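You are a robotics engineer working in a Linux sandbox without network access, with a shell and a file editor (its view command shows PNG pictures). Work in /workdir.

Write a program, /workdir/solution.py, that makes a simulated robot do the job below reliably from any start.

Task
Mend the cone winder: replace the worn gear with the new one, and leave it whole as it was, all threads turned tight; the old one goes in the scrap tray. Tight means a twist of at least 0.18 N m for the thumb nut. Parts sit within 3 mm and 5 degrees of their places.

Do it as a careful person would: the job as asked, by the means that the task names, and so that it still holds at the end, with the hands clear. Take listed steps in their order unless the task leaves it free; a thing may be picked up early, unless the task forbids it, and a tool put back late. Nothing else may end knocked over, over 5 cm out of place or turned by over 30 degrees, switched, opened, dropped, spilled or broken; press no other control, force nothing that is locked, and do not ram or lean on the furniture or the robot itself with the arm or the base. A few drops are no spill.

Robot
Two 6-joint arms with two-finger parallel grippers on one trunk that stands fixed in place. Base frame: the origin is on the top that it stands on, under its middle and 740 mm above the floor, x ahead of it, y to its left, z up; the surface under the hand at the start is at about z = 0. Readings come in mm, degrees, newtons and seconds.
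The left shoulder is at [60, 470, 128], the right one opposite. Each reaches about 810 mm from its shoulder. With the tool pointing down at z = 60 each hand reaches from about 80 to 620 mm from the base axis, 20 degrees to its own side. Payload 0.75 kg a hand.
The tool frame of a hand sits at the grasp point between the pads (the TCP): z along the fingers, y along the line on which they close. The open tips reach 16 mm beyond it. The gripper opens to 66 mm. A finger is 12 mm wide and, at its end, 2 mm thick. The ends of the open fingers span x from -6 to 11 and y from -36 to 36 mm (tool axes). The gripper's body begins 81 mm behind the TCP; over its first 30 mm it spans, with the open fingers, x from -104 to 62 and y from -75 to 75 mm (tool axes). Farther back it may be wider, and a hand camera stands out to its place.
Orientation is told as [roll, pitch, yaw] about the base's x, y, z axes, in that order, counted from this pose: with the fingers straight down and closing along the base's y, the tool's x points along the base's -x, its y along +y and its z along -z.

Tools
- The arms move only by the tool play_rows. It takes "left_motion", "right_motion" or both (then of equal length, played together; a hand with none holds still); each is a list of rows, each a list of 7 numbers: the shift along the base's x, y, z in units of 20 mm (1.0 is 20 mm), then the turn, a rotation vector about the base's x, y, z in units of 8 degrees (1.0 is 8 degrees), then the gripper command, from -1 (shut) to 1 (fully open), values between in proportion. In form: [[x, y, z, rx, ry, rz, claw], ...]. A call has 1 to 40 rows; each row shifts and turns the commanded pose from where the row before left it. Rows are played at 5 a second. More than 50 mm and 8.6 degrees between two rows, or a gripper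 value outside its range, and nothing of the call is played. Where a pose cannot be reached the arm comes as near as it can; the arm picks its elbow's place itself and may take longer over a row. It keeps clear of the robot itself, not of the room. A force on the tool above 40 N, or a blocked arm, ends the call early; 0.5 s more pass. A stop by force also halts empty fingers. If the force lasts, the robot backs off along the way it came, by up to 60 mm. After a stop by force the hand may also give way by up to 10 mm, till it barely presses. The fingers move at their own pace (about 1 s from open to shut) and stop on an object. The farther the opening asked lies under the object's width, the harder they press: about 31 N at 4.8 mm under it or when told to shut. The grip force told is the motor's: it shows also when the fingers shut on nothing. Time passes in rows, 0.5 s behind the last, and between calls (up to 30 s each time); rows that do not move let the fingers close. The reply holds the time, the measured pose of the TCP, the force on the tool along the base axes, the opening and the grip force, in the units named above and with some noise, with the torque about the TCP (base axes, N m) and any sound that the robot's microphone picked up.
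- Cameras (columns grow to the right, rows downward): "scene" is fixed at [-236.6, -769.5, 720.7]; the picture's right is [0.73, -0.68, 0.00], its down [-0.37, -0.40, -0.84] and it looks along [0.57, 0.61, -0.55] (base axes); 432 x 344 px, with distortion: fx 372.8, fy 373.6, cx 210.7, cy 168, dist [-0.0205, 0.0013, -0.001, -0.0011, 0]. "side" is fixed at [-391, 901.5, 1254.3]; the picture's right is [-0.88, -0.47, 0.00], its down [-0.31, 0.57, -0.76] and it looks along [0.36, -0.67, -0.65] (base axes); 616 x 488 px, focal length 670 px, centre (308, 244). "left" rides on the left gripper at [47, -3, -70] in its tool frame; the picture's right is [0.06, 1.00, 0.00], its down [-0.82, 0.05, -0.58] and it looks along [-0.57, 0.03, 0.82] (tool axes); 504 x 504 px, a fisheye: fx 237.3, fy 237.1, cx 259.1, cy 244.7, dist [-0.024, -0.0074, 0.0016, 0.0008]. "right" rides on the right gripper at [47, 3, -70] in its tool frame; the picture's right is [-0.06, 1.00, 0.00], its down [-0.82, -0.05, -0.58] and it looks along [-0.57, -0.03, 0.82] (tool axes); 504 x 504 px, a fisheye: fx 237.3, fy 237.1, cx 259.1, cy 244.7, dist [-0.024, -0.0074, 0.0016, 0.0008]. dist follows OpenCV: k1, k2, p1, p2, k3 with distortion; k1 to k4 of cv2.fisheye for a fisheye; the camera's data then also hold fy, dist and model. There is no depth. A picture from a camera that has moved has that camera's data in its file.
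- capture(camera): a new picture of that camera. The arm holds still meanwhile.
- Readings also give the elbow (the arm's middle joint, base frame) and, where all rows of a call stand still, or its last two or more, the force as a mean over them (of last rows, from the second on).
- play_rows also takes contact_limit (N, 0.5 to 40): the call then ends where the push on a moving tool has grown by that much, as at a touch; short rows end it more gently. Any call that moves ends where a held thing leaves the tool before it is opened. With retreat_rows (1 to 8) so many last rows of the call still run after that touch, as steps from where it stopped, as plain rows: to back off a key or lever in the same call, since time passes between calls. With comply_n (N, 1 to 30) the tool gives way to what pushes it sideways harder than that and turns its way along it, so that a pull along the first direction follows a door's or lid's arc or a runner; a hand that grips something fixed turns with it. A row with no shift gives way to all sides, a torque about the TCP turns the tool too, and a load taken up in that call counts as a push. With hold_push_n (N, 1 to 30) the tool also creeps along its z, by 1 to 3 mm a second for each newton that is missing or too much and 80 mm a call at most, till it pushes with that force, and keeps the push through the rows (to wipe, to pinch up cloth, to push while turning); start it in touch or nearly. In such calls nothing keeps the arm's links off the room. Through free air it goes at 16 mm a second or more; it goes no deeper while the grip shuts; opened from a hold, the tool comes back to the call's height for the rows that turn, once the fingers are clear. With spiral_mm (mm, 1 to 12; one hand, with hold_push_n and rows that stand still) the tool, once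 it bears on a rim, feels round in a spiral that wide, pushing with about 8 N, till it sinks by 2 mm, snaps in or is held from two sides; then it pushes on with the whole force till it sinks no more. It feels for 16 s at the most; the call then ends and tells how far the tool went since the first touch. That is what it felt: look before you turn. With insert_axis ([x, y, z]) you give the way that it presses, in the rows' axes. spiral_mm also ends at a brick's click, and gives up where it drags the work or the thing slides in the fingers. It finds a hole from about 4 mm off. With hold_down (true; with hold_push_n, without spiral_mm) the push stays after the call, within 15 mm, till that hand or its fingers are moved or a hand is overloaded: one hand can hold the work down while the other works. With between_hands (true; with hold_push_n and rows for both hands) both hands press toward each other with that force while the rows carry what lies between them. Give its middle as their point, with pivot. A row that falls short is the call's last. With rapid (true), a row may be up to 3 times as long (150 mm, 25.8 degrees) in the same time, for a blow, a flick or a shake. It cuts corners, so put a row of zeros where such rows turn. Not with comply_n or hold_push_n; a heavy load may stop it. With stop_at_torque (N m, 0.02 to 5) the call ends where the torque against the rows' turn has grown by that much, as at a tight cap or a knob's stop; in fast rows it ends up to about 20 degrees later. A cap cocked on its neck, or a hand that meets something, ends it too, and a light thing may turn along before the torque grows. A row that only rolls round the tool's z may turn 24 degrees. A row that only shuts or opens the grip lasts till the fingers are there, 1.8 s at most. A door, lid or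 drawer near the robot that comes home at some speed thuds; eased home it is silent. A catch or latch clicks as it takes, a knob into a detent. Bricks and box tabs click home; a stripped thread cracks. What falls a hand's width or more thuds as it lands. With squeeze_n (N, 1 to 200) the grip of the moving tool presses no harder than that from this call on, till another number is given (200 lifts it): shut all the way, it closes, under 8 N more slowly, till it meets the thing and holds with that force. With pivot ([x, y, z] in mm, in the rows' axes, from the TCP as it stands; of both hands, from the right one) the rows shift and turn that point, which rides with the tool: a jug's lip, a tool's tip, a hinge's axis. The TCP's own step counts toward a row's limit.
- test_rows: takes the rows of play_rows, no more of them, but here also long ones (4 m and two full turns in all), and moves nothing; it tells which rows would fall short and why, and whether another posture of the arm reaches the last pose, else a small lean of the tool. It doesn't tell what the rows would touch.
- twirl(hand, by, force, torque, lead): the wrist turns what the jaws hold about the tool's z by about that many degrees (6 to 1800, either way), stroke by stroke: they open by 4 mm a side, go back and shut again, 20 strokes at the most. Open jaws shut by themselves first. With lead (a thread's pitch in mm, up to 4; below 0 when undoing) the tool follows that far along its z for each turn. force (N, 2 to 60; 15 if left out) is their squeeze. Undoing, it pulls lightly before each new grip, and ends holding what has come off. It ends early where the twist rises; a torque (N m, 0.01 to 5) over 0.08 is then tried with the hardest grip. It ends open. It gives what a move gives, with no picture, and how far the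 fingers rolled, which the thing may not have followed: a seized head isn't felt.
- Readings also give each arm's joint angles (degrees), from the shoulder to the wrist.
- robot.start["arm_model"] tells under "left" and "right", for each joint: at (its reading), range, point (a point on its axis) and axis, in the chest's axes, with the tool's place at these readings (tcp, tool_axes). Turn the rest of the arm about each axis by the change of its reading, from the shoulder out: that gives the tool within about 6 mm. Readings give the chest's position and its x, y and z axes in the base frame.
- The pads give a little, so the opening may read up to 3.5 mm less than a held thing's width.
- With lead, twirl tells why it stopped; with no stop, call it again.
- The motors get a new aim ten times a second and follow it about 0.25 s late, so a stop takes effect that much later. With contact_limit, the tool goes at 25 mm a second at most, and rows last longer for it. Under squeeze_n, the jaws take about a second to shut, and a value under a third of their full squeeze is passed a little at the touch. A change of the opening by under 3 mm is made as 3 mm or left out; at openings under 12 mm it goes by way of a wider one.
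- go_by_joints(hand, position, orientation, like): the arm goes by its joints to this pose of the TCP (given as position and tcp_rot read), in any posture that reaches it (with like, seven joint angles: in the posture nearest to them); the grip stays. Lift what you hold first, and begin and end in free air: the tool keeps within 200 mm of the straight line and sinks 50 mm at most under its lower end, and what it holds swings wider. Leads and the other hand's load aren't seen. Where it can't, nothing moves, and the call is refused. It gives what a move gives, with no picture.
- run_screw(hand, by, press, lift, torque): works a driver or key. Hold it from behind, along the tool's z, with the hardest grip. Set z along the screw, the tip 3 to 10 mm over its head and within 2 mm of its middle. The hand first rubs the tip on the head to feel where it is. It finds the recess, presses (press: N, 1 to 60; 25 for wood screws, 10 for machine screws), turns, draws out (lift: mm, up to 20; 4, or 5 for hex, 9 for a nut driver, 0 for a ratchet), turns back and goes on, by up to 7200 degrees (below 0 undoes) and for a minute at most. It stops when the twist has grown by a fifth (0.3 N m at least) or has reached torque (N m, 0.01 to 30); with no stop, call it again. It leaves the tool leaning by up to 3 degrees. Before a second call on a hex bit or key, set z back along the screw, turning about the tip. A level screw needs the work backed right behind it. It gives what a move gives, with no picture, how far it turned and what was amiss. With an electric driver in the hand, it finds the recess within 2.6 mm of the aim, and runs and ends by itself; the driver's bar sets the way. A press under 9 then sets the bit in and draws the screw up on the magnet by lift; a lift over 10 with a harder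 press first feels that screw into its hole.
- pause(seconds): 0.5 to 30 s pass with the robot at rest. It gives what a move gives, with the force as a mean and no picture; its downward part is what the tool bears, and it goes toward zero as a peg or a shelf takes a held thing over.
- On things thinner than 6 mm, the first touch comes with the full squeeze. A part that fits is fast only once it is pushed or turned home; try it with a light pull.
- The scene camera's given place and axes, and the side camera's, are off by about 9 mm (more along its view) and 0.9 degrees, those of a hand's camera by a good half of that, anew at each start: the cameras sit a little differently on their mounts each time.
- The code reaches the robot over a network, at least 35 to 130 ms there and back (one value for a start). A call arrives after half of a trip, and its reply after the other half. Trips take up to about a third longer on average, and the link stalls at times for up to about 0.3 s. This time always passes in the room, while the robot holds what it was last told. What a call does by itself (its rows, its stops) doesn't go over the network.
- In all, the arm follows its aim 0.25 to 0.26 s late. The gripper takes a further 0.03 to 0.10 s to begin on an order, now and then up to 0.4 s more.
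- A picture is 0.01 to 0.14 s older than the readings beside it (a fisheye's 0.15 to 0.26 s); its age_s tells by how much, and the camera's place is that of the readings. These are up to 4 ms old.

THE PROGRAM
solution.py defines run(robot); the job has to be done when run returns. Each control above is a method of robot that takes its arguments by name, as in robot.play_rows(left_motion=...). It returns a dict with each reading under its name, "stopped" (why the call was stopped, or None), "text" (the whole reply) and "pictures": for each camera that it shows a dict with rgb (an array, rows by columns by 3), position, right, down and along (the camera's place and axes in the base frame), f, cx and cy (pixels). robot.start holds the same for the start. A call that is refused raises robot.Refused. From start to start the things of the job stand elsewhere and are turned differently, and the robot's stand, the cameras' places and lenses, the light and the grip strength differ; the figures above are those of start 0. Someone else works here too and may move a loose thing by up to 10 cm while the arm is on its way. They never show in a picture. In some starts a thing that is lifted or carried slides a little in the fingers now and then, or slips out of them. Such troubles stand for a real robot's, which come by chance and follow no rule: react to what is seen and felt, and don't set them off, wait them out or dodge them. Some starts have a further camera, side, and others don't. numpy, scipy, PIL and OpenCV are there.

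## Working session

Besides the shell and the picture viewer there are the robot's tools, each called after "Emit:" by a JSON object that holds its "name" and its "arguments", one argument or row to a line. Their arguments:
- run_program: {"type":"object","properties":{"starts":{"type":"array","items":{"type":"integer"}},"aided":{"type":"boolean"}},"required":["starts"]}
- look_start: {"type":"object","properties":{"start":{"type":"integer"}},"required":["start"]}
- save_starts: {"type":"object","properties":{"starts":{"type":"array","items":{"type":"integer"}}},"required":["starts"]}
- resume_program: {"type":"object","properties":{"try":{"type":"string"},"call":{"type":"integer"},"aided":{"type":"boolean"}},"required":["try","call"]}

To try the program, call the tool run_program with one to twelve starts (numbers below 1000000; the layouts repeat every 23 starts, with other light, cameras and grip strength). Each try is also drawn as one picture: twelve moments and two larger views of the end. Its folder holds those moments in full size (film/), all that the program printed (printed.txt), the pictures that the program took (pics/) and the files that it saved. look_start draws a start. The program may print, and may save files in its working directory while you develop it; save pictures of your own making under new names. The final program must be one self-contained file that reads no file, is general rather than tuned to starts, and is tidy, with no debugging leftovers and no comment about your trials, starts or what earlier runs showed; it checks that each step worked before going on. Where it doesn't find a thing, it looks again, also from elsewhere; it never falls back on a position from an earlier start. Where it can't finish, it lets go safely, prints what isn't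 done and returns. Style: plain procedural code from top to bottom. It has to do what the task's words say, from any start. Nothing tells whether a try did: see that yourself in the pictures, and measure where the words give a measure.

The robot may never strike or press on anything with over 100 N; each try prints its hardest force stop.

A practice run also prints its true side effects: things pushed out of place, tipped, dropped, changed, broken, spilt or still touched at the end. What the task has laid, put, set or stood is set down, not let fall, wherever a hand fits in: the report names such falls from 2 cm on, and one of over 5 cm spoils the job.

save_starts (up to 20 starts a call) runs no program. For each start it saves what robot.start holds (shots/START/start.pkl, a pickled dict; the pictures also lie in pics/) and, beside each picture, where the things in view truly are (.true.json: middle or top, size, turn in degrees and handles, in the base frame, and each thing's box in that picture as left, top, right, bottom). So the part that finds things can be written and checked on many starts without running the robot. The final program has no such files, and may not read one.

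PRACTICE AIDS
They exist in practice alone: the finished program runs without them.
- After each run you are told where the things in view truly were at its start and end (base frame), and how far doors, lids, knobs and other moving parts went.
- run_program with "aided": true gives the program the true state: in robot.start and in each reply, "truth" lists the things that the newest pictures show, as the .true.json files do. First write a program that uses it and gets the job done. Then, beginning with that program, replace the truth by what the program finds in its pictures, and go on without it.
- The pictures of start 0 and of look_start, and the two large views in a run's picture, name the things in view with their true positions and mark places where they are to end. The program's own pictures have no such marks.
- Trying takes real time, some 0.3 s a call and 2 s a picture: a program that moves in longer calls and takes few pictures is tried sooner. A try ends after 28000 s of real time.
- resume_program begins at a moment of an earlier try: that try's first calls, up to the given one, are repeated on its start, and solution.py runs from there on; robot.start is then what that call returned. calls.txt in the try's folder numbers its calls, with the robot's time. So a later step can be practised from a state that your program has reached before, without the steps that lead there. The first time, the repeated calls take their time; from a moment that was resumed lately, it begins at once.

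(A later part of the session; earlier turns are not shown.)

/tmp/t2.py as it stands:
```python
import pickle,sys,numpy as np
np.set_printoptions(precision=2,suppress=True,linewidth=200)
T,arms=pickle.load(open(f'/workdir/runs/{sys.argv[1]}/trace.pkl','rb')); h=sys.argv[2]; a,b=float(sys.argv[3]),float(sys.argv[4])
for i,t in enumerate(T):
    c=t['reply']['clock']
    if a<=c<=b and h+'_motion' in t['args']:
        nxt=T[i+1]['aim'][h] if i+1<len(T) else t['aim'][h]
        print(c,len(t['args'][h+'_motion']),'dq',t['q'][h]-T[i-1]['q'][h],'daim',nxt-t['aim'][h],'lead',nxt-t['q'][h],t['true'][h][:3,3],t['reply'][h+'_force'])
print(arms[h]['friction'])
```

```bash
cd /workdir && python3 /tmp/t2.py 028_start0 right 294 332 2>&1 | cut -c1-190; python3 /tmp/t2.py 028_start0 right 205 231 2>&1 | cut -c1-190
```

```text
295.1 17 dq [   0.04   -0.03   -0.03   -0.1     0.04 -329.05] daim [   0.    0.    0.    0.    0. -330.] lead [ 0.02 -1.06 -0.62 -0.13  0.02 -0.79] [-0.36 -0.19 90.06] [-0.5, -1.2, 1.3]
296.3 2 dq [ 0.    0.01 -0.01 -0.01  0.01 -0.3 ] daim [ 0.04  0.   -0.08 -0.1   0.07  0.56] lead [ 0.06 -1.06 -0.7  -0.22  0.08  0.07] [-0.36 -0.19 90.06] [-1.0, -2.2, -0.4]
297.7 1 dq [0. 0. 0. 0. 0. 0.] daim [0. 0. 0. 0. 0. 0.] lead [ 0.06 -1.06 -0.7  -0.22  0.08  0.07] [-0.36 -0.19 90.06] [-1.0, -2.5, -0.6]
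301.7 17 dq [ -0.08  -0.02  -0.01  -0.02   0.1  329.42] daim [  0.   0.   0.   0.   0. 330.] lead [ 0.14 -1.04 -0.69 -0.2  -0.03  0.65] [ 0.25 -0.8  90.26] [0.9, 0.3, -0.1]
303.6 3 dq [-0.01  0.05 -0.02  0.04 -0.14  0.38] daim [ 0.    0.    0.    0.32 -0.15  0.  ] lead [ 0.15 -1.1  -0.67  0.08 -0.03  0.27] [ 0.43 -0.29 89.91] [0.2, 0.7, 0.3]
304.8 3 dq [-0.01 -0.03 -0.01 -0.14 -0.21  0.01] daim [ 0.    0.    0.   -0.05  0.    0.  ] lead [ 0.15 -1.07 -0.66  0.17  0.18  0.26] [ 1.22  0.22 90.26] [0.3, 0.7, 1.6]
306.1 3 dq [ 0.02 -0.01  0.01 -0.03  0.09  0.12] daim [0.   0.   0.   0.02 0.45 0.  ] lead [ 0.14 -1.06 -0.67  0.21  0.53  0.13] [ 1.02 -0.08 90.24] [0.2, -0.7, 0.2]
307.3 3 dq [ 0.   -0.01  0.05  0.04  0.19  0.  ] daim [ 0.    0.    0.   -0.04  0.    0.  ] lead [ 0.13 -1.05 -0.72  0.12  0.35  0.13] [ 0.53 -0.79 90.11] [1.6, 4.0, 0.8]
308.5 3 dq [-0.04  0.05 -0.08  0.11  0.37 -0.05] daim [ 0.    0.    0.   -0.01  0.    0.  ] lead [ 0.17 -1.1  -0.64  0.01 -0.03  0.18] [ 0.15 -1.7  90.05] [-1.2, -3.5, -2.0]
309.8 3 dq [ 0.01 -0.03  0.06  0.07  0.1  -0.  ] daim [ 0.    0.    0.    0.11 -0.17  0.  ] lead [ 0.17 -1.07 -0.7   0.04 -0.3   0.18] [-0.35 -2.1  90.03] [-1.9, -0.5, -1.1]
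311.0 3 dq [ 0.01  0.02 -0.02 -0.08 -0.43 -0.09] daim [ 0.    0.    0.   -0.02 -0.06  0.  ] lead [ 0.15 -1.09 -0.67  0.11  0.07  0.27] [ 0.44 -0.69 90.  ] [0.9, 2.0, 0.5]
312.2 3 dq [ 0.02 -0.01 -0.01 -0.08  0.31  0.04] daim [ 0.    0.    0.   -0.03  0.    0.  ] lead [ 0.14 -1.07 -0.66  0.16 -0.24  0.23] [ 0.14 -1.69 90.16] [-1.7, -3.4, -1.8]
313.5 3 dq [-0.01  0.04 -0.09  0.12 -0.02 -0.13] daim [ 0.    0.    0.   -0.05 -0.    0.  ] lead [ 0.15 -1.11 -0.57 -0.01 -0.23  0.36] [ 0.04 -1.19 90.26] [-0.9, -0.9, 0.0]
314.7 3 dq [-0.02 -0.05  0.09  0.03 -0.14  0.17] daim [0.   0.   0.   0.04 0.1  0.  ] lead [ 0.17 -1.06 -0.66 -0.    0.01  0.19] [ 0.14 -1.09 90.28] [1.3, 2.2, 0.9]
316.0 3 dq [ 0.03  0.04 -0.06 -0.03  0.12  0.13] daim [ 0.    0.    0.    0.05 -0.1   0.  ] lead [ 0.14 -1.1  -0.6   0.07 -0.21  0.06] [-0.06 -1.19 90.26] [-0.2, -0.1, -0.3]
317.2 3 dq [ 0.   -0.06  0.08  0.01  0.29 -0.09] daim [ 0.    0.    0.   -0.07  0.07  0.  ] lead [ 0.14 -1.04 -0.68 -0.01 -0.43  0.15] [-0.65 -2.4  90.32] [-0.2, -0.6, -0.1]
318.5 3 dq [ 0.01  0.01 -0.01  0.03 -0.09  0.1 ] daim [ 0.    0.    0.    0.   -0.09  0.  ] lead [ 0.13 -1.05 -0.67 -0.04 -0.43  0.05] [-0.65 -2.   90.33] [-0.2, -1.4, -1.0]
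319.7 3 dq [-0.03  0.04 -0.09  0.15 -0.11 -0.06] daim [0.   0.   0.   0.   0.01 0.  ] lead [ 0.17 -1.09 -0.58 -0.19 -0.31  0.1 ] [-0.55 -1.2  90.44] [0.7, 0.7, -0.2]
321.0 3 dq [-0.01 -0.02  0.07 -0.16  0.11 -0.09] daim [0.  0.  0.  0.  0.1 0. ] lead [ 0.18 -1.07 -0.65 -0.04 -0.32  0.19] [-0.25 -2.1  90.23] [-0.8, -1.2, -0.1]
322.2 3 dq [-0.01 -0.05  0.06 -0.14 -0.26  0.1 ] daim [ 0.    0.    0.    0.09 -0.08  0.  ] lead [ 0.19 -1.02 -0.71  0.19 -0.14  0.09] [ 0.55 -1.69 90.38] [-2.1, -2.4, -0.7]
323.4 3 dq [-0.04  0.   -0.    0.1   0.03 -0.05] daim [ 0.    0.    0.    0.03 -0.16  0.  ] lead [ 0.23 -1.02 -0.71  0.12 -0.33  0.14] [ 0.55 -1.8  90.37] [-1.8, -3.6, -0.5]
324.8 3 dq [ 0.06  0.04 -0.44  0.01 -0.01  0.06] daim [0.   0.   0.   0.11 0.   0.  ] lead [ 0.17 -1.06 -0.27  0.21 -0.32  0.08] [ 0.73  0.23 92.32] [-0.9, -3.4, -1.9]
326.0 2 dq [ 0.    0.03 -0.43  0.09  0.44 -0.4 ] daim [-0.08  0.07 -0.63 -0.49  0.47 -0.7 ] lead [ 0.09 -1.02 -0.47 -0.37 -0.29 -0.21] [ 0.52  0.64 94.3 ] [-2.3, -4.6, -1.4]
327.2 1 dq [ 0.18 -0.02 -0.12 -0.23  0.19 -0.19] daim [0. 0. 0. 0. 0. 0.] lead [-0.09 -1.   -0.35 -0.14 -0.48 -0.03] [-0.31  0.87 95.1 ] [-1.6, -3.8, 0.4]
331.2 17 dq [  -0.08   -0.06    0.04    0.07   -0.04 -329.48] daim [   0.    0.    0.    0.    0. -330.] lead [-0.01 -0.94 -0.39 -0.21 -0.44 -0.54] [ 0.1   0.67 95.41] [-1.9, -1.6, 1.7]
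[0.21 0.94 0.38 0.07 0.08 0.15]
205.1 1 dq [ 0.01 -0.02  0.07 -0.39  0.14  0.15] daim [0. 0. 0. 0. 0. 0.] lead [-0.04 -1.75  0.32 -0.07 -0.11 -0.29] [  20.96 -231.47  199.69] [2.3, 2.5, 2.3]
209.4 18 dq [ 19.39  40.04 -41.91   0.44   1.75  74.16] daim [ 19.52  41.76 -42.03   0.34   1.25  74.22] lead [ 0.1  -0.03  0.2  -0.17 -0.61 -0.24] [ -1.27   2.73 113.77] [1.3, 1.4, 1.9]
210.8 1 dq [-0.32  0.02  2.97 -0.27 -2.76 -0.08] daim [-0.34 -2.31  2.86 -0.36 -2.61  0.38] lead [ 0.07 -2.37  0.09 -0.26 -0.46  0.23] [ 1.28 -1.06 97.78] [3.3, 6.3, 0.3]
212.1 3 dq [ 0.11 -0.12  0.64 -0.2  -1.31  0.2 ] daim [ 0.34  0.29  1.19 -0.01 -1.59 -0.  ] lead [ 0.3  -1.96  0.63 -0.08 -0.74  0.02] [ 1.76  0.84 95.51] [1.9, 3.6, 0.4]
213.3 3 dq [ 0.16  1.45  0.54  0.2  -0.38  0.04] daim [0.   2.83 0.   0.49 0.6  0.  ] lead [ 0.14 -0.58  0.09  0.21  0.25 -0.01] [-0.9  -0.22 79.52] [-1.5, -0.6, 0.3]
214.6 3 dq [-0.08 -0.49 -0.06  0.17  0.28 -0.1 ] daim [ 0.   -2.39  0.   -0.53  0.    0.  ] lead [ 0.22 -2.48  0.15 -0.49 -0.04  0.09] [-0.9  -0.59 84.26] [2.0, 5.3, 0.4]
215.8 3 dq [ 0.13 -0.52  0.31 -0.08 -0.64  0.21] daim [ 0.    1.81  0.    0.21 -0.74  0.  ] lead [ 0.1  -0.14 -0.16 -0.2  -0.13 -0.13] [-1.24  0.96 87.39] [0.6, 1.7, 1.8]
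217.0 3 dq [-0.    0.46  0.17 -0.38 -0.   -0.15] daim [ 0.    0.    0.   -0.32  0.    0.  ] lead [ 0.1  -0.6  -0.33 -0.14 -0.13  0.02] [-0.42 -0.58 82.33] [-1.8, -6.0, -0.2]
218.2 3 dq [ 0.05 -0.14  0.05  0.06 -0.1   0.14] daim [ 0.   -2.17  0.    0.    0.    0.  ] lead [ 0.05 -2.63 -0.37 -0.2  -0.03 -0.12] [-0.93 -0.06 83.35] [0.7, 3.0, -1.2]
219.5 3 dq [ 0.   -0.34  0.   -0.04 -0.29 -0.  ] daim [ 0.    1.87  0.   -0.14  0.    0.  ] lead [ 0.04 -0.42 -0.37 -0.29  0.26 -0.12] [-0.35  1.07 86.45] [-0.8, -0.5, 0.6]
220.7 3 dq [ 0.    0.06  0.08 -0.14 -0.38  0.02] daim [ 0.    0.    0.   -0.01 -0.26  0.  ] lead [ 0.04 -0.48 -0.45 -0.16  0.39 -0.13] [ 0.44  1.77 85.49] [-0.8, -1.5, 0.1]
221.9 3 dq [-0.02  0.09 -0.16 -0.1   0.05 -0.11] daim [ 0.    0.    0.    0.   -0.08  0.  ] lead [ 0.06 -0.57 -0.29 -0.06  0.26 -0.02] [ 1.14  1.98 85.5 ] [-0.4, -1.3, -0.2]
223.2 3 dq [-0.   -0.03  0.08 -0.03  0.05  0.  ] daim [0.   0.   0.   0.   0.17 0.  ] lead [ 0.06 -0.54 -0.37 -0.03  0.38 -0.03] [ 1.05  1.48 85.39] [0.3, 0.6, 1.4]
224.4 3 dq [ 0.01  0.03 -0.01  0.18 -0.28  0.07] daim [ 0.    0.    0.    0.   -0.09  0.  ] lead [ 0.06 -0.56 -0.36 -0.21  0.57 -0.1 ] [ 0.84  2.67 85.22] [0.9, 0.5, 1.1]
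225.7 3 dq [ 0.03 -0.1   0.18 -0.12 -0.01  0.04] daim [0.   0.   0.   0.   0.02 0.  ] lead [ 0.03 -0.46 -0.54 -0.09  0.6  -0.14] [ 0.74  1.98 85.22] [-0.4, -0.2, -0.6]
227.0 3 dq [ 0.01  0.   -0.06 -0.05  0.25 -0.07] daim [ 0.    0.    0.    0.   -0.19  0.  ] lead [ 0.02 -0.46 -0.48 -0.03  0.15 -0.07] [ 0.54  1.38 85.49] [-2.0, -4.0, -0.4]
228.3 3 dq [ 0.    0.02 -0.03 -0.05  0.2   0.11] daim [0.   0.   0.   0.   0.17 0.  ] lead [ 0.01 -0.48 -0.45  0.02  0.12 -0.19] [ 0.45  0.78 85.47] [-1.8, -6.4, -0.9]
229.3 2 dq [-0.04 -0.03  0.07  0.1  -0.02 -0.05] daim [ 0.06 -0.82  0.31 -0.04 -0.21  0.11] lead [ 0.11 -1.28 -0.21 -0.12 -0.07 -0.03] [ 0.35  0.57 85.36] [-0.9, -2.1, 0.4]
230.5 1 dq [ 0.05  0.07 -0.09 -0.02  0.12  0.16] daim [0. 0. 0. 0. 0. 0.] lead [ 0.06 -1.35 -0.11 -0.1  -0.2  -0.19] [-0.05  0.67 85.25] [0.1, -1.3, 0.7]
[0.21 0.94 0.38 0.07 0.08 0.15]
```

```bash
cd /workdir; ls; ls runs | tail -15; wc -l dev/*.py
```

```text
dev
pics
runs
shots
solution.py
start0
v
014_start0
015_start1
016_start0
017_start0
018_start0
019_start0
020_start0
021_start0
022_start0
023_start0
024_start0
025_start0
026_start0
027_start0
028_start0
    30 dev/b5.py
    58 dev/b6.py
    93 dev/b7.py
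    57 dev/ba.py
    20 dev/dk.py
    35 dev/dv.py
    20 dev/e1.py
    28 dev/e10.py
    24 dev/e11.py
    34 dev/e12.py
    12 dev/e13.py
    12 dev/e14.py
    27 dev/e15.py
    14 dev/e16.py
    19 dev/e2.py
    22 dev/e3.py
    15 dev/e4.py
    19 dev/e5.py
    24 dev/e6.py
    16 dev/e7.py
    27 dev/e8.py
    36 dev/e9.py
    42 dev/fitfing.py
    57 dev/fitworld.py
    29 dev/geo.py
    50 dev/hooks.py
    30 dev/kin.py
    31 dev/lib0.py
    19 dev/mont.py
   290 dev/p1_vision.py
    83 dev/p2_shapes.py
   285 dev/p3_arm.py
   317 dev/p4_look.py
   278 dev/p5_handle.py
   161 dev/p6_job.py
    17 dev/stiff.py
    38 dev/x_common.py
  2369 total
```

```bash
cd /workdir; cat dev/p1_vision.py dev/p2_shapes.py
```

```text
import time

import cv2
import numpy as np
from scipy.spatial.transform import Rotation

# ---------------------------------------------------------------- poses (4 x 4, mm and degrees)

X, Y, Z = np.eye(3)


def pose(shift=(0, 0, 0), turn=(0, 0, 0)):
    T = np.eye(4)
    T[:3, :3] = Rotation.from_rotvec(np.array(turn, float), degrees=True).as_matrix()
    T[:3, 3] = shift
    return T


def inv(T):
    return np.linalg.inv(T)


def apply(T, points):
    return np.asarray(points, float) @ T[:3, :3].T + T[:3, 3]


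def turn_of(T):
    return Rotation.from_matrix(T[:3, :3]).as_rotvec(degrees=True)


def gap(A, B):
    """The shift and the turn, in the common frame's axes, that take pose A to pose B."""
    return np.r_[B[:3, 3] - A[:3, 3], turn_of(B @ inv(A))]


def moved(T, step):
    """Pose T shifted by step[:3] and turned about its own origin by step[3:], in the outer frame's axes."""
    out = pose(turn=step[3:]) @ T if len(step) > 3 else T.copy()
    out[:3, 3] = T[:3, 3] + step[:3]
    return out


def raised(T, height):
    return moved(T, height * Z)


def angle_between(a, b):
    return float(np.degrees(np.arctan2(size(np.cross(a, b)), a @ b)))


def wrapped(angle):
    return (angle + 180) % 360 - 180


def size(v):
    return float(np.linalg.norm(v))


def unit(v):
    return v / (np.linalg.norm(v, axis=-1, keepdims=True) + 1e-12)


# ---------------------------------------------------------------- the fisheye cameras


def camera_pose(pic):
    T = np.eye(4)
    u, _, v = np.linalg.svd(np.stack([pic["right"], pic["down"], pic["along"]], 1))
    T[:3, :3], T[:3, 3] = u @ v, pic["position"]
    return T


def lens(pic, angle):
    k, a = pic["dist"], angle * angle
    return 1 + a * (k[0] + a * (k[1] + a * (k[2] + a * k[3])))


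def project(pic, points):
    off = np.hypot(points[..., 0], points[..., 1]) + 1e-9
    angle = np.arctan2(off, points[..., 2])
    scale = angle * lens(pic, angle) / off
    return points[..., :2] * scale[..., None] * [pic["f"], pic["fy"]] + [pic["cx"], pic["cy"]]


def rays(pic, pixels):
    flat = (np.asarray(pixels, float) - [pic["cx"], pic["cy"]]) / [pic["f"], pic["fy"]]
    off = np.linalg.norm(flat, axis=-1) + 1e-9
    angle = off
    for _ in range(5):
        angle = off / lens(pic, angle)
    return np.concatenate([flat * (np.sin(angle) / off)[..., None], np.cos(angle)[..., None]], -1)


def in_view(pic, pixels, margin=8):
    rows, cols = pic["rgb"].shape[:2]
    u, v = pixels[..., 0], pixels[..., 1]
    inside = (u > margin) & (v > margin) & (u < cols - margin) & (v < rows - margin)
    return inside & (np.hypot(u - pic["cx"], v - pic["cy"]) < 252 - margin)


def sample(image, pixels):
    pixels = np.ascontiguousarray(pixels, np.float32)
    return cv2.remap(image, pixels[..., 0], pixels[..., 1], cv2.INTER_CUBIC, borderMode=cv2.BORDER_REPLICATE)


# ---------------------------------------------------------------- shapes: every thing is a list of convex solids

PAINTS = {
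    "wood": (205, 170, 115), "mat": (135, 146, 150), "teal": (45, 110, 112), "black": (52, 51, 54),
    "yellow": (180, 145, 60), "steel": (185, 182, 178), "brass": (185, 155, 70), "cream": (228, 218, 190),
    "shade": (85, 90, 90), "red": (190, 58, 55), "white": (240, 240, 236), "finger": (55, 55, 56), "hole": (40, 38, 36),
}
PAINT_NUMBER = {name: number for number, name in enumerate(PAINTS)}


def solid(paint, rings, step=2.5, trust=1.0):
    """A convex solid through rings of corners (bottom to top, anticlockwise), with points along its edges."""
    V = np.array(rings, float)
    N = np.roll(V, -1, 1)
    side = unit(np.cross(N[1:] - V[:-1], V[1:] - N[:-1]))
    cap = unit(np.cross(V, N).sum(1))
    faces = np.concatenate([np.broadcast_to(-cap[0], V[:1].shape), side, np.broadcast_to(cap[-1], V[:1].shape)])
    start = np.r_[V.reshape(-1, 3), V[:-1].reshape(-1, 3)]
    span = np.r_[(N - V).reshape(-1, 3), (V[1:] - V[:-1]).reshape(-1, 3)]
    one = np.r_[faces[:-1].reshape(-1, 3), side.reshape(-1, 3)]
    other = np.r_[faces[1:].reshape(-1, 3), np.roll(side, 1, 1).reshape(-1, 3)]
    counts = np.maximum(1, np.round(np.linalg.norm(span, axis=1) / step)).astype(int)
    edge = np.repeat(np.arange(len(span)), counts)
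    share = (np.arange(len(edge)) - np.repeat(np.cumsum(counts) - counts, counts) + 0.5) / counts[edge]
    corners = V.reshape(-1, 3)
    normals = np.r_[side.reshape(-1, 3), -cap[:1], cap[-1:]]
    middle = (corners.min(0) + corners.max(0)) / 2
    return {
        "paint": PAINT_NUMBER[paint], "trust": trust, "corners": corners, "normals": normals,
        "offsets": (corners @ normals.T).max(0), "middle": middle,
        "radius": np.linalg.norm(corners - middle, axis=1).max(), "edge": edge, "share": share,
        "points": start[edge] + span[edge] * share[:, None], "along": unit(span)[edge],
        "one": one[edge], "other": other[edge],
    }


def turned(paint, profile, y=0.0, sides=32, **more):
    """A solid of revolution from (radius, height) pairs."""
    a = np.arange(sides) * 2 * np.pi / sides
    return solid(paint, [np.c_[r * np.cos(a), y + r * np.sin(a), np.full(sides, z)] for r, z in profile], **more)


def slab(paint, middle, half, corner, levels, **more):
    """A block with rounded upright edges; levels are (inset, height) pairs."""
    rings = []
    for inset, z in levels:
        ring = []
        for quarter, signs in enumerate([(1, 1), (-1, 1), (-1, -1), (1, -1)]):
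            for a in np.linspace(0, np.pi / 2, 6 if corner > 3 else 2) + quarter * np.pi / 2:
                bend = max(corner - inset, 0.05)
                xy = np.array(signs) * (np.array(half) - inset - bend) + bend * np.array([np.cos(a), np.sin(a)])
                ring.append([*(xy + middle), z])
        rings.append(ring)
    return solid(paint, rings, **more)


def cast(scene, directions):
    """For rays from the camera: the distance to the first solid that each meets, its paint and its thing's name.

    A scene holds, under each thing's name, its solids and its pose in the camera's frame.
    """
    depth = np.full(len(directions), 1e6)
    paint = np.full(len(directions), PAINT_NUMBER["wood"])
    thing = np.full(len(directions), "table", object)
    for name, (solids, T) in scene.items():
        eye, local = inv(T)[:3, 3], directions @ T[:3, :3]
        for s in solids:
            to = s["middle"] - eye
            near = np.flatnonzero((local @ to) ** 2 >= to @ to - s["radius"] ** 2)
            if not len(near):
                continue
            slope = local[near] @ s["normals"].T
            reach = (s["offsets"] - s["normals"] @ eye) / np.where(np.abs(slope) < 1e-9, 1e-9, slope)
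            enter = np.where(slope < 0, reach, 0).max(1)
            leave = np.where(slope >= 0, reach, 1e6).min(1)
            hit = (enter < leave) & (enter > 0) & (enter < depth[near])
            depth[near[hit]], paint[near[hit]], thing[near[hit]] = enter[hit], s["paint"], name
    return depth, paint, thing


# ---------------------------------------------------------------- fitting shapes to the edges in a picture


def tones(rgb):
    """Colours as brightness and two hue contrasts, on a scale where shading counts little."""
    c = np.log(np.maximum(np.asarray(rgb, np.float32), 0) + 12)
    r, g, b = c[..., 0], c[..., 1], c[..., 2]
    return np.stack([0.45 * (r + g + b) / 3, r - g, 0.8 * (g - b)], -1)


PAINT_TONES = tones(list(PAINTS.values()))


def outline(pic, scene, names, clear=2.5):
    """Points on the visible outline of these things, with the change of colour expected across it."""
    rows = [np.zeros((0, 15))]
    for number, name in enumerate(names):
        solids, T = scene[name]
        eye = inv(T)[:3, 3]
        for s in solids:
            sight = eye - s["points"]
            rim = (((sight * s["one"]).sum(1) > 0) != ((sight * s["other"]).sum(1) > 0)) & (s["trust"] > 0)
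            rows.append(np.c_[s["points"][rim], apply(T, s["points"][rim]), s["along"][rim] @ T[:3, :3].T,
                              (s["one"] + s["other"])[rim] @ T[:3, :3].T,
                              np.tile([s["paint"], s["trust"], number], (rim.sum(), 1))])
    table = np.concatenate(rows)
    table = table[in_view(pic, project(pic, table[:, 3:6]))]
    seen, owner = table[:, 3:6], table[:, 14].astype(int)
    pixels = project(pic, seen)
    way = unit(project(pic, seen + 0.1 * table[:, 6:9]) - pixels)
    normal = np.c_[way[:, 1], -way[:, 0]]
    normal *= np.sign(((project(pic, seen + 0.1 * table[:, 9:12]) - pixels) * normal).sum(1))[:, None]
    probes = pixels + np.array([-clear, -0.5, 0.5, clear])[:, None, None] * normal
    depth, paint, thing = [a.reshape(4, -1) for a in cast(scene, rays(pic, probes).reshape(-1, 3))]
    change = PAINT_TONES[paint[2]] - PAINT_TONES[paint[1]]
    good = (thing[1] == np.array(names, object)[owner]) & (paint[1] == table[:, 12])
    good &= (paint[0] == paint[1]) & (paint[2] == paint[3])
    good &= (depth[2] > np.linalg.norm(seen, axis=1) - 3) & (np.linalg.norm(change, axis=1) > 0.07)
    return {"points": table[good, :3], "pixels": pixels[good], "normal": normal[good], "change": change[good],
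            "trust": table[good, 13], "owner": owner[good]}


def find_edges(pic, line, reach):
    """How far along its normal each outline point finds the expected edge, and how clear that edge is (0 to 1)."""
    steps = np.arange(-reach - 3, reach + 3.01, 0.5)
    profile = sample(pic["image"], line["pixels"][:, None] + steps[None, :, None] * line["normal"][:, None])
    strength = np.linalg.norm(line["change"], axis=1)
    tone = tones(profile)
    jump = (tone[:, 7:-3] + tone[:, 8:-2] - tone[:, 3:-7] - tone[:, 2:-8])[:, 1:-1] / 2
    along = (jump * unit(line["change"])[:, None]).sum(2)
    score = (along - 0.4 * np.sqrt(np.maximum((jump ** 2).sum(2) - along ** 2, 0))) / strength[:, None]
    best = (score * np.exp(-0.3 * (steps[6:-6] / reach) ** 2)).argmax(1)
    row = np.arange(len(best))
    clarity = np.clip(score[row, best] / 0.45, 0, 1) * (best > 0) * (best < score.shape[1] - 1)
    window = profile[row[:, None], best[:, None] + np.arange(13)]
    across = window[:, 9:11].mean(1) - window[:, 2:4].mean(1)
    grey = across.mean(1, keepdims=True)
    level = (window * (across - 0.6 * grey)[:, None]).sum(2)
    slope = np.maximum(level[:, 2:] - level[:, :-2], 0)[:, 1:-1]
    weight = np.maximum(slope - 0.5 * slope.max(1, keepdims=True), 0) + 1e-9
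    offset = steps[best + 6] + (weight * np.linspace(-2, 2, 9)).sum(1) / weight.sum(1)
    return offset, np.where(clarity > 0.25, clarity, 0)


def fit(pic, scene, names, movers, reaches):
    """Moves things of the scene till the outlines of those named lie on the picture's edges.

    Each mover is (the things that move as one, the frame that they move in, how far they may be off in its axes).
    Returns the new scene, for each name how many points of its outline fit and their share of all, and the
    covariance of the movers' free steps.
    """
    spread = np.concatenate([mover[2] for mover in movers]).astype(float)
    free, steps = np.flatnonzero(spread), np.zeros(len(spread))

    def scene_at(steps):
        out = dict(scene)
        for (things, frame, _), step in zip(movers, steps.reshape(-1, 6)):
            move = frame @ pose(step[:3], step[3:]) @ inv(frame)
            out.update({name: (out[name][0], move @ out[name][1]) for name in things})
        return out

    def misses(steps):
        now = scene_at(steps)
        T = np.array([now[name][1] for name in names])[line["owner"]]
        seen = np.einsum("nij,nj->ni", T[:, :3, :3], line["points"]) + T[:, :3, 3]
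        return ((project(pic, seen) - goal) * line["normal"]).sum(1)

    for reach in reaches:
        line = outline(pic, scene_at(steps), names)
        if len(line["points"]) < 8:
            return scene, {name: (0, 0.0) for name in names}, np.diag(spread[free] ** 2)
        offset, clarity = find_edges(pic, line, reach)
        goal = line["pixels"] + offset[:, None] * line["normal"]
        miss = misses(steps)
        J = np.transpose([misses(steps + 0.01 * e) - miss for e in np.eye(len(steps))[free]]) / 0.01
        for tolerance in np.maximum(reach * np.array([0.6, 0.4, 0.25, 0.15, 0.15]), 0.5):
            weight = line["trust"] * clarity / (1 + (miss / tolerance) ** 2) ** 1.5 / (4 * tolerance) ** 2
            stiff = 1 / spread[free] ** 2
            doubt = inv(J.T @ (J * weight[:, None]) + np.diag(stiff))
            steps[free] -= doubt @ (J.T @ (weight * miss) + stiff * steps[free])
            miss = misses(steps)
    fitting = (np.abs(miss) < 1.0) & (clarity > 0)
    counts = [fitting[line["owner"] == number] for number in range(len(names))]
    quality = {name: (int(c.sum()), float(c.sum() / max(len(c), 1))) for name, c in zip(names, counts)}
    return scene_at(steps), quality, doubt


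# ---------------------------------------------------------------- the winder, its parts and the fingers
# The room's frame has its origin on the table under the winder's middle pin as it stands at first; y runs along the
# row of gears towards the crank, z is up. A part's own frame has its origin on its axis, in its underside.

MAT_Z = 11.0
DRIVE_Y, SPINDLE_Y = 72.0, -50.0


def shaft_shape(y, gear_radius):
    return [turned("black", [(gear_radius, 32), (gear_radius, 40)], y, trust=0),
            turned("black", [(11, 40), (11, 56)], y),
            turned("black", [(5, 56), (5, 82.5)], y, trust=0),
            turned("steel", [(5.1, 82.5), (3.5, 84)], y, step=1)]


def gear_shape(paint, teeth=0):
    solids = [turned(paint, [(11, 8), (11, 24)]), turned("hole", [(4.2, 24), (4.2, 24.05)], step=1)]
    if not teeth:
        return solids + [turned(paint, [(32.5, 0), (32.5, 8)], sides=64, trust=0.3)]
    tooth = np.array([(29, -2.2, 0), (34, -0.85, 0), (34, 0.85, 0), (29, 2.2, 0)])
    rings = [apply(pose(turn=(0, 0, angle)), tooth) for angle in np.arange(teeth) * 360 / teeth]
    solids += [solid(paint, [ring, ring + 8 * Z], step=2) for ring in rings]
    return solids + [turned(paint, [(29.5, 0), (29.5, 8)], sides=64, trust=0)]


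SHAPES = {
    "board": [slab("mat", (64.9, -80.0), (139.0, 359.2), 0.1, [(0, 10.6), (0, 10.9)], step=5)],
    "base": [slab("teal", (0, 20), (52, 121.4), 15, [(0, 16.4), (0.7, 27.9), (1.2, 29), (2.3, 29.5)]),
             slab("shade", (0, 20), (51.7, 121.1), 15, [(0, 12), (0, 16.4)], trust=0),
             slab("teal", (0, 127.5), (15.6, 6.6), 2, [(0, 30), (0, 56), (1, 57)]),
             slab("teal", (0, -87.5), (15.6, 6.6), 2, [(0, 30), (0, 56), (1, 57)]),
             turned("steel", [(3.9, 30), (3.9, 77), (3, 78)], trust=0),
             *shaft_shape(DRIVE_Y, 42), *shaft_shape(SPINDLE_Y, 20)],
    "worn gear": gear_shape("yellow"),
    "new gear": gear_shape("white"),
    "bridge": [slab("steel", (0, 20), (15, 116), 0.1, [(0, -0.2), (0, 10)]),
               *[turned("hole", [(r, 10), (r, 10.05)], y, step=1) for r, y in ((5.55, SPINDLE_Y), (4.7, 0), (5.55, DRIVE_Y))]],
    "nut": [turned("brass", [(8.4, 0), (8.4, 5.2)]),
            turned("brass", [(12.9, 5.2), (13.4, 5.7), (13.4, 15.3), (12.4, 16.3)], sides=64),
            turned("hole", [(4, 16.3), (4, 16.35)], trust=0.3)],
    "head": [turned("cream", [(22.5, 0), (23.2, 0.7), (23.2, 3), (22.5, 3.7)]),
             turned("cream", [(18.2, 3.7), (18.19, 15), (12.65, 65.3), (8.4, 70)])],
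    "crank": [turned("red", [(12.3, 0), (13, 0.7), (13, 24.7), (12.3, 25.4)]),
              slab("red", (0, 23.3), (7.6, 23.3), 2, [(0, 18.1), (0, 23.7)]),
              turned("black", [(4.3, 24), (7.9, 32), (8.45, 49.7), (4.65, 54)], 38.1)],
    "tray": [slab("red", (0, 0), (52.5, 52.5), 5, [(0, 0), (0, 4)]),
             *[slab("red", 50.2 * side, 2.3 + 48 * np.abs(side[::-1]), 2, [(0, 4), (0, 22)])
               for side in np.r_[np.eye(2), -np.eye(2)]]],
}
TOOTHED = {"worn gear": gear_shape("yellow", 32), "new gear": gear_shape("white", 32)}
SEATS = {
    "worn gear": pose((0, 0, 32)), "new gear": pose((0, 0, 32)), "bridge": pose((0, 0, 57)), "nut": pose((0, 0, 67)),
    "head": pose((0, SPINDLE_Y, 69)), "crank": pose((0, DRIVE_Y, 69)),
}
ALL_ROUND = range(0, 360, 20)
GEAR_RESTS = [((0, 0, 0), [0]), ((180, 0, 0), [0]), ((142, 0, 0), range(0, 360, 45))]
RESTS = {  # the tilts at which a part can lie, each with the turns about the upright that look different
    "worn gear": GEAR_RESTS, "new gear": GEAR_RESTS, "tray": [((0, 0, 0), range(0, 90, 10))],
    "bridge": [((0, 0, 0), range(0, 360, 6))],
    "nut": [((0, 0, 0), [0]), ((180, 0, 0), [0]), ((90, 0, 0), range(0, 360, 30))],
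    "head": [((0, 0, 0), [0]), ((99.7, 0, 0), ALL_ROUND)],
    "crank": [((-29, 0, 0), ALL_ROUND)],
}


def finger_shape(width):
    """Both fingers and the gripper's body in the tool's frame. Only the tapered ends are exact."""
    solids = []
    for side in (1, -1):
        def ring(z, back, front, inner, outer):
            low, high = sorted([side * (width / 2 + inner), side * (width / 2 + outer)])
            return [[back, low, z], [front, low, z], [front, high, z], [back, high, z]]

        solids += [
            solid("finger", [ring(-24, -15.4, 16.5, 3.8, 19.2), ring(16, -1.35, 8.55, 0, 1.6)], step=1),
            solid("finger", [ring(-85, -38, 30, 6, 36), ring(-24, -15.4, 16.5, 3.8, 19.2)], step=10, trust=0),
            solid("finger", [ring(-55, 0, 31, 6, 32), ring(-42, 0, 33, 5, 30), ring(-33, 0, 26, 4.5, 26)], step=10, trust=0),
        ]
    body = slab("finger", (-32, 0), (72, 75), 0.1, [(0, -260), (0, -78)], step=1e3, trust=0)
    camera = slab("finger", (50, 0), (20, 25), 0.1, [(0, -95), (0, -55)], step=1e3, trust=0)
    return solids + [body, camera]
```

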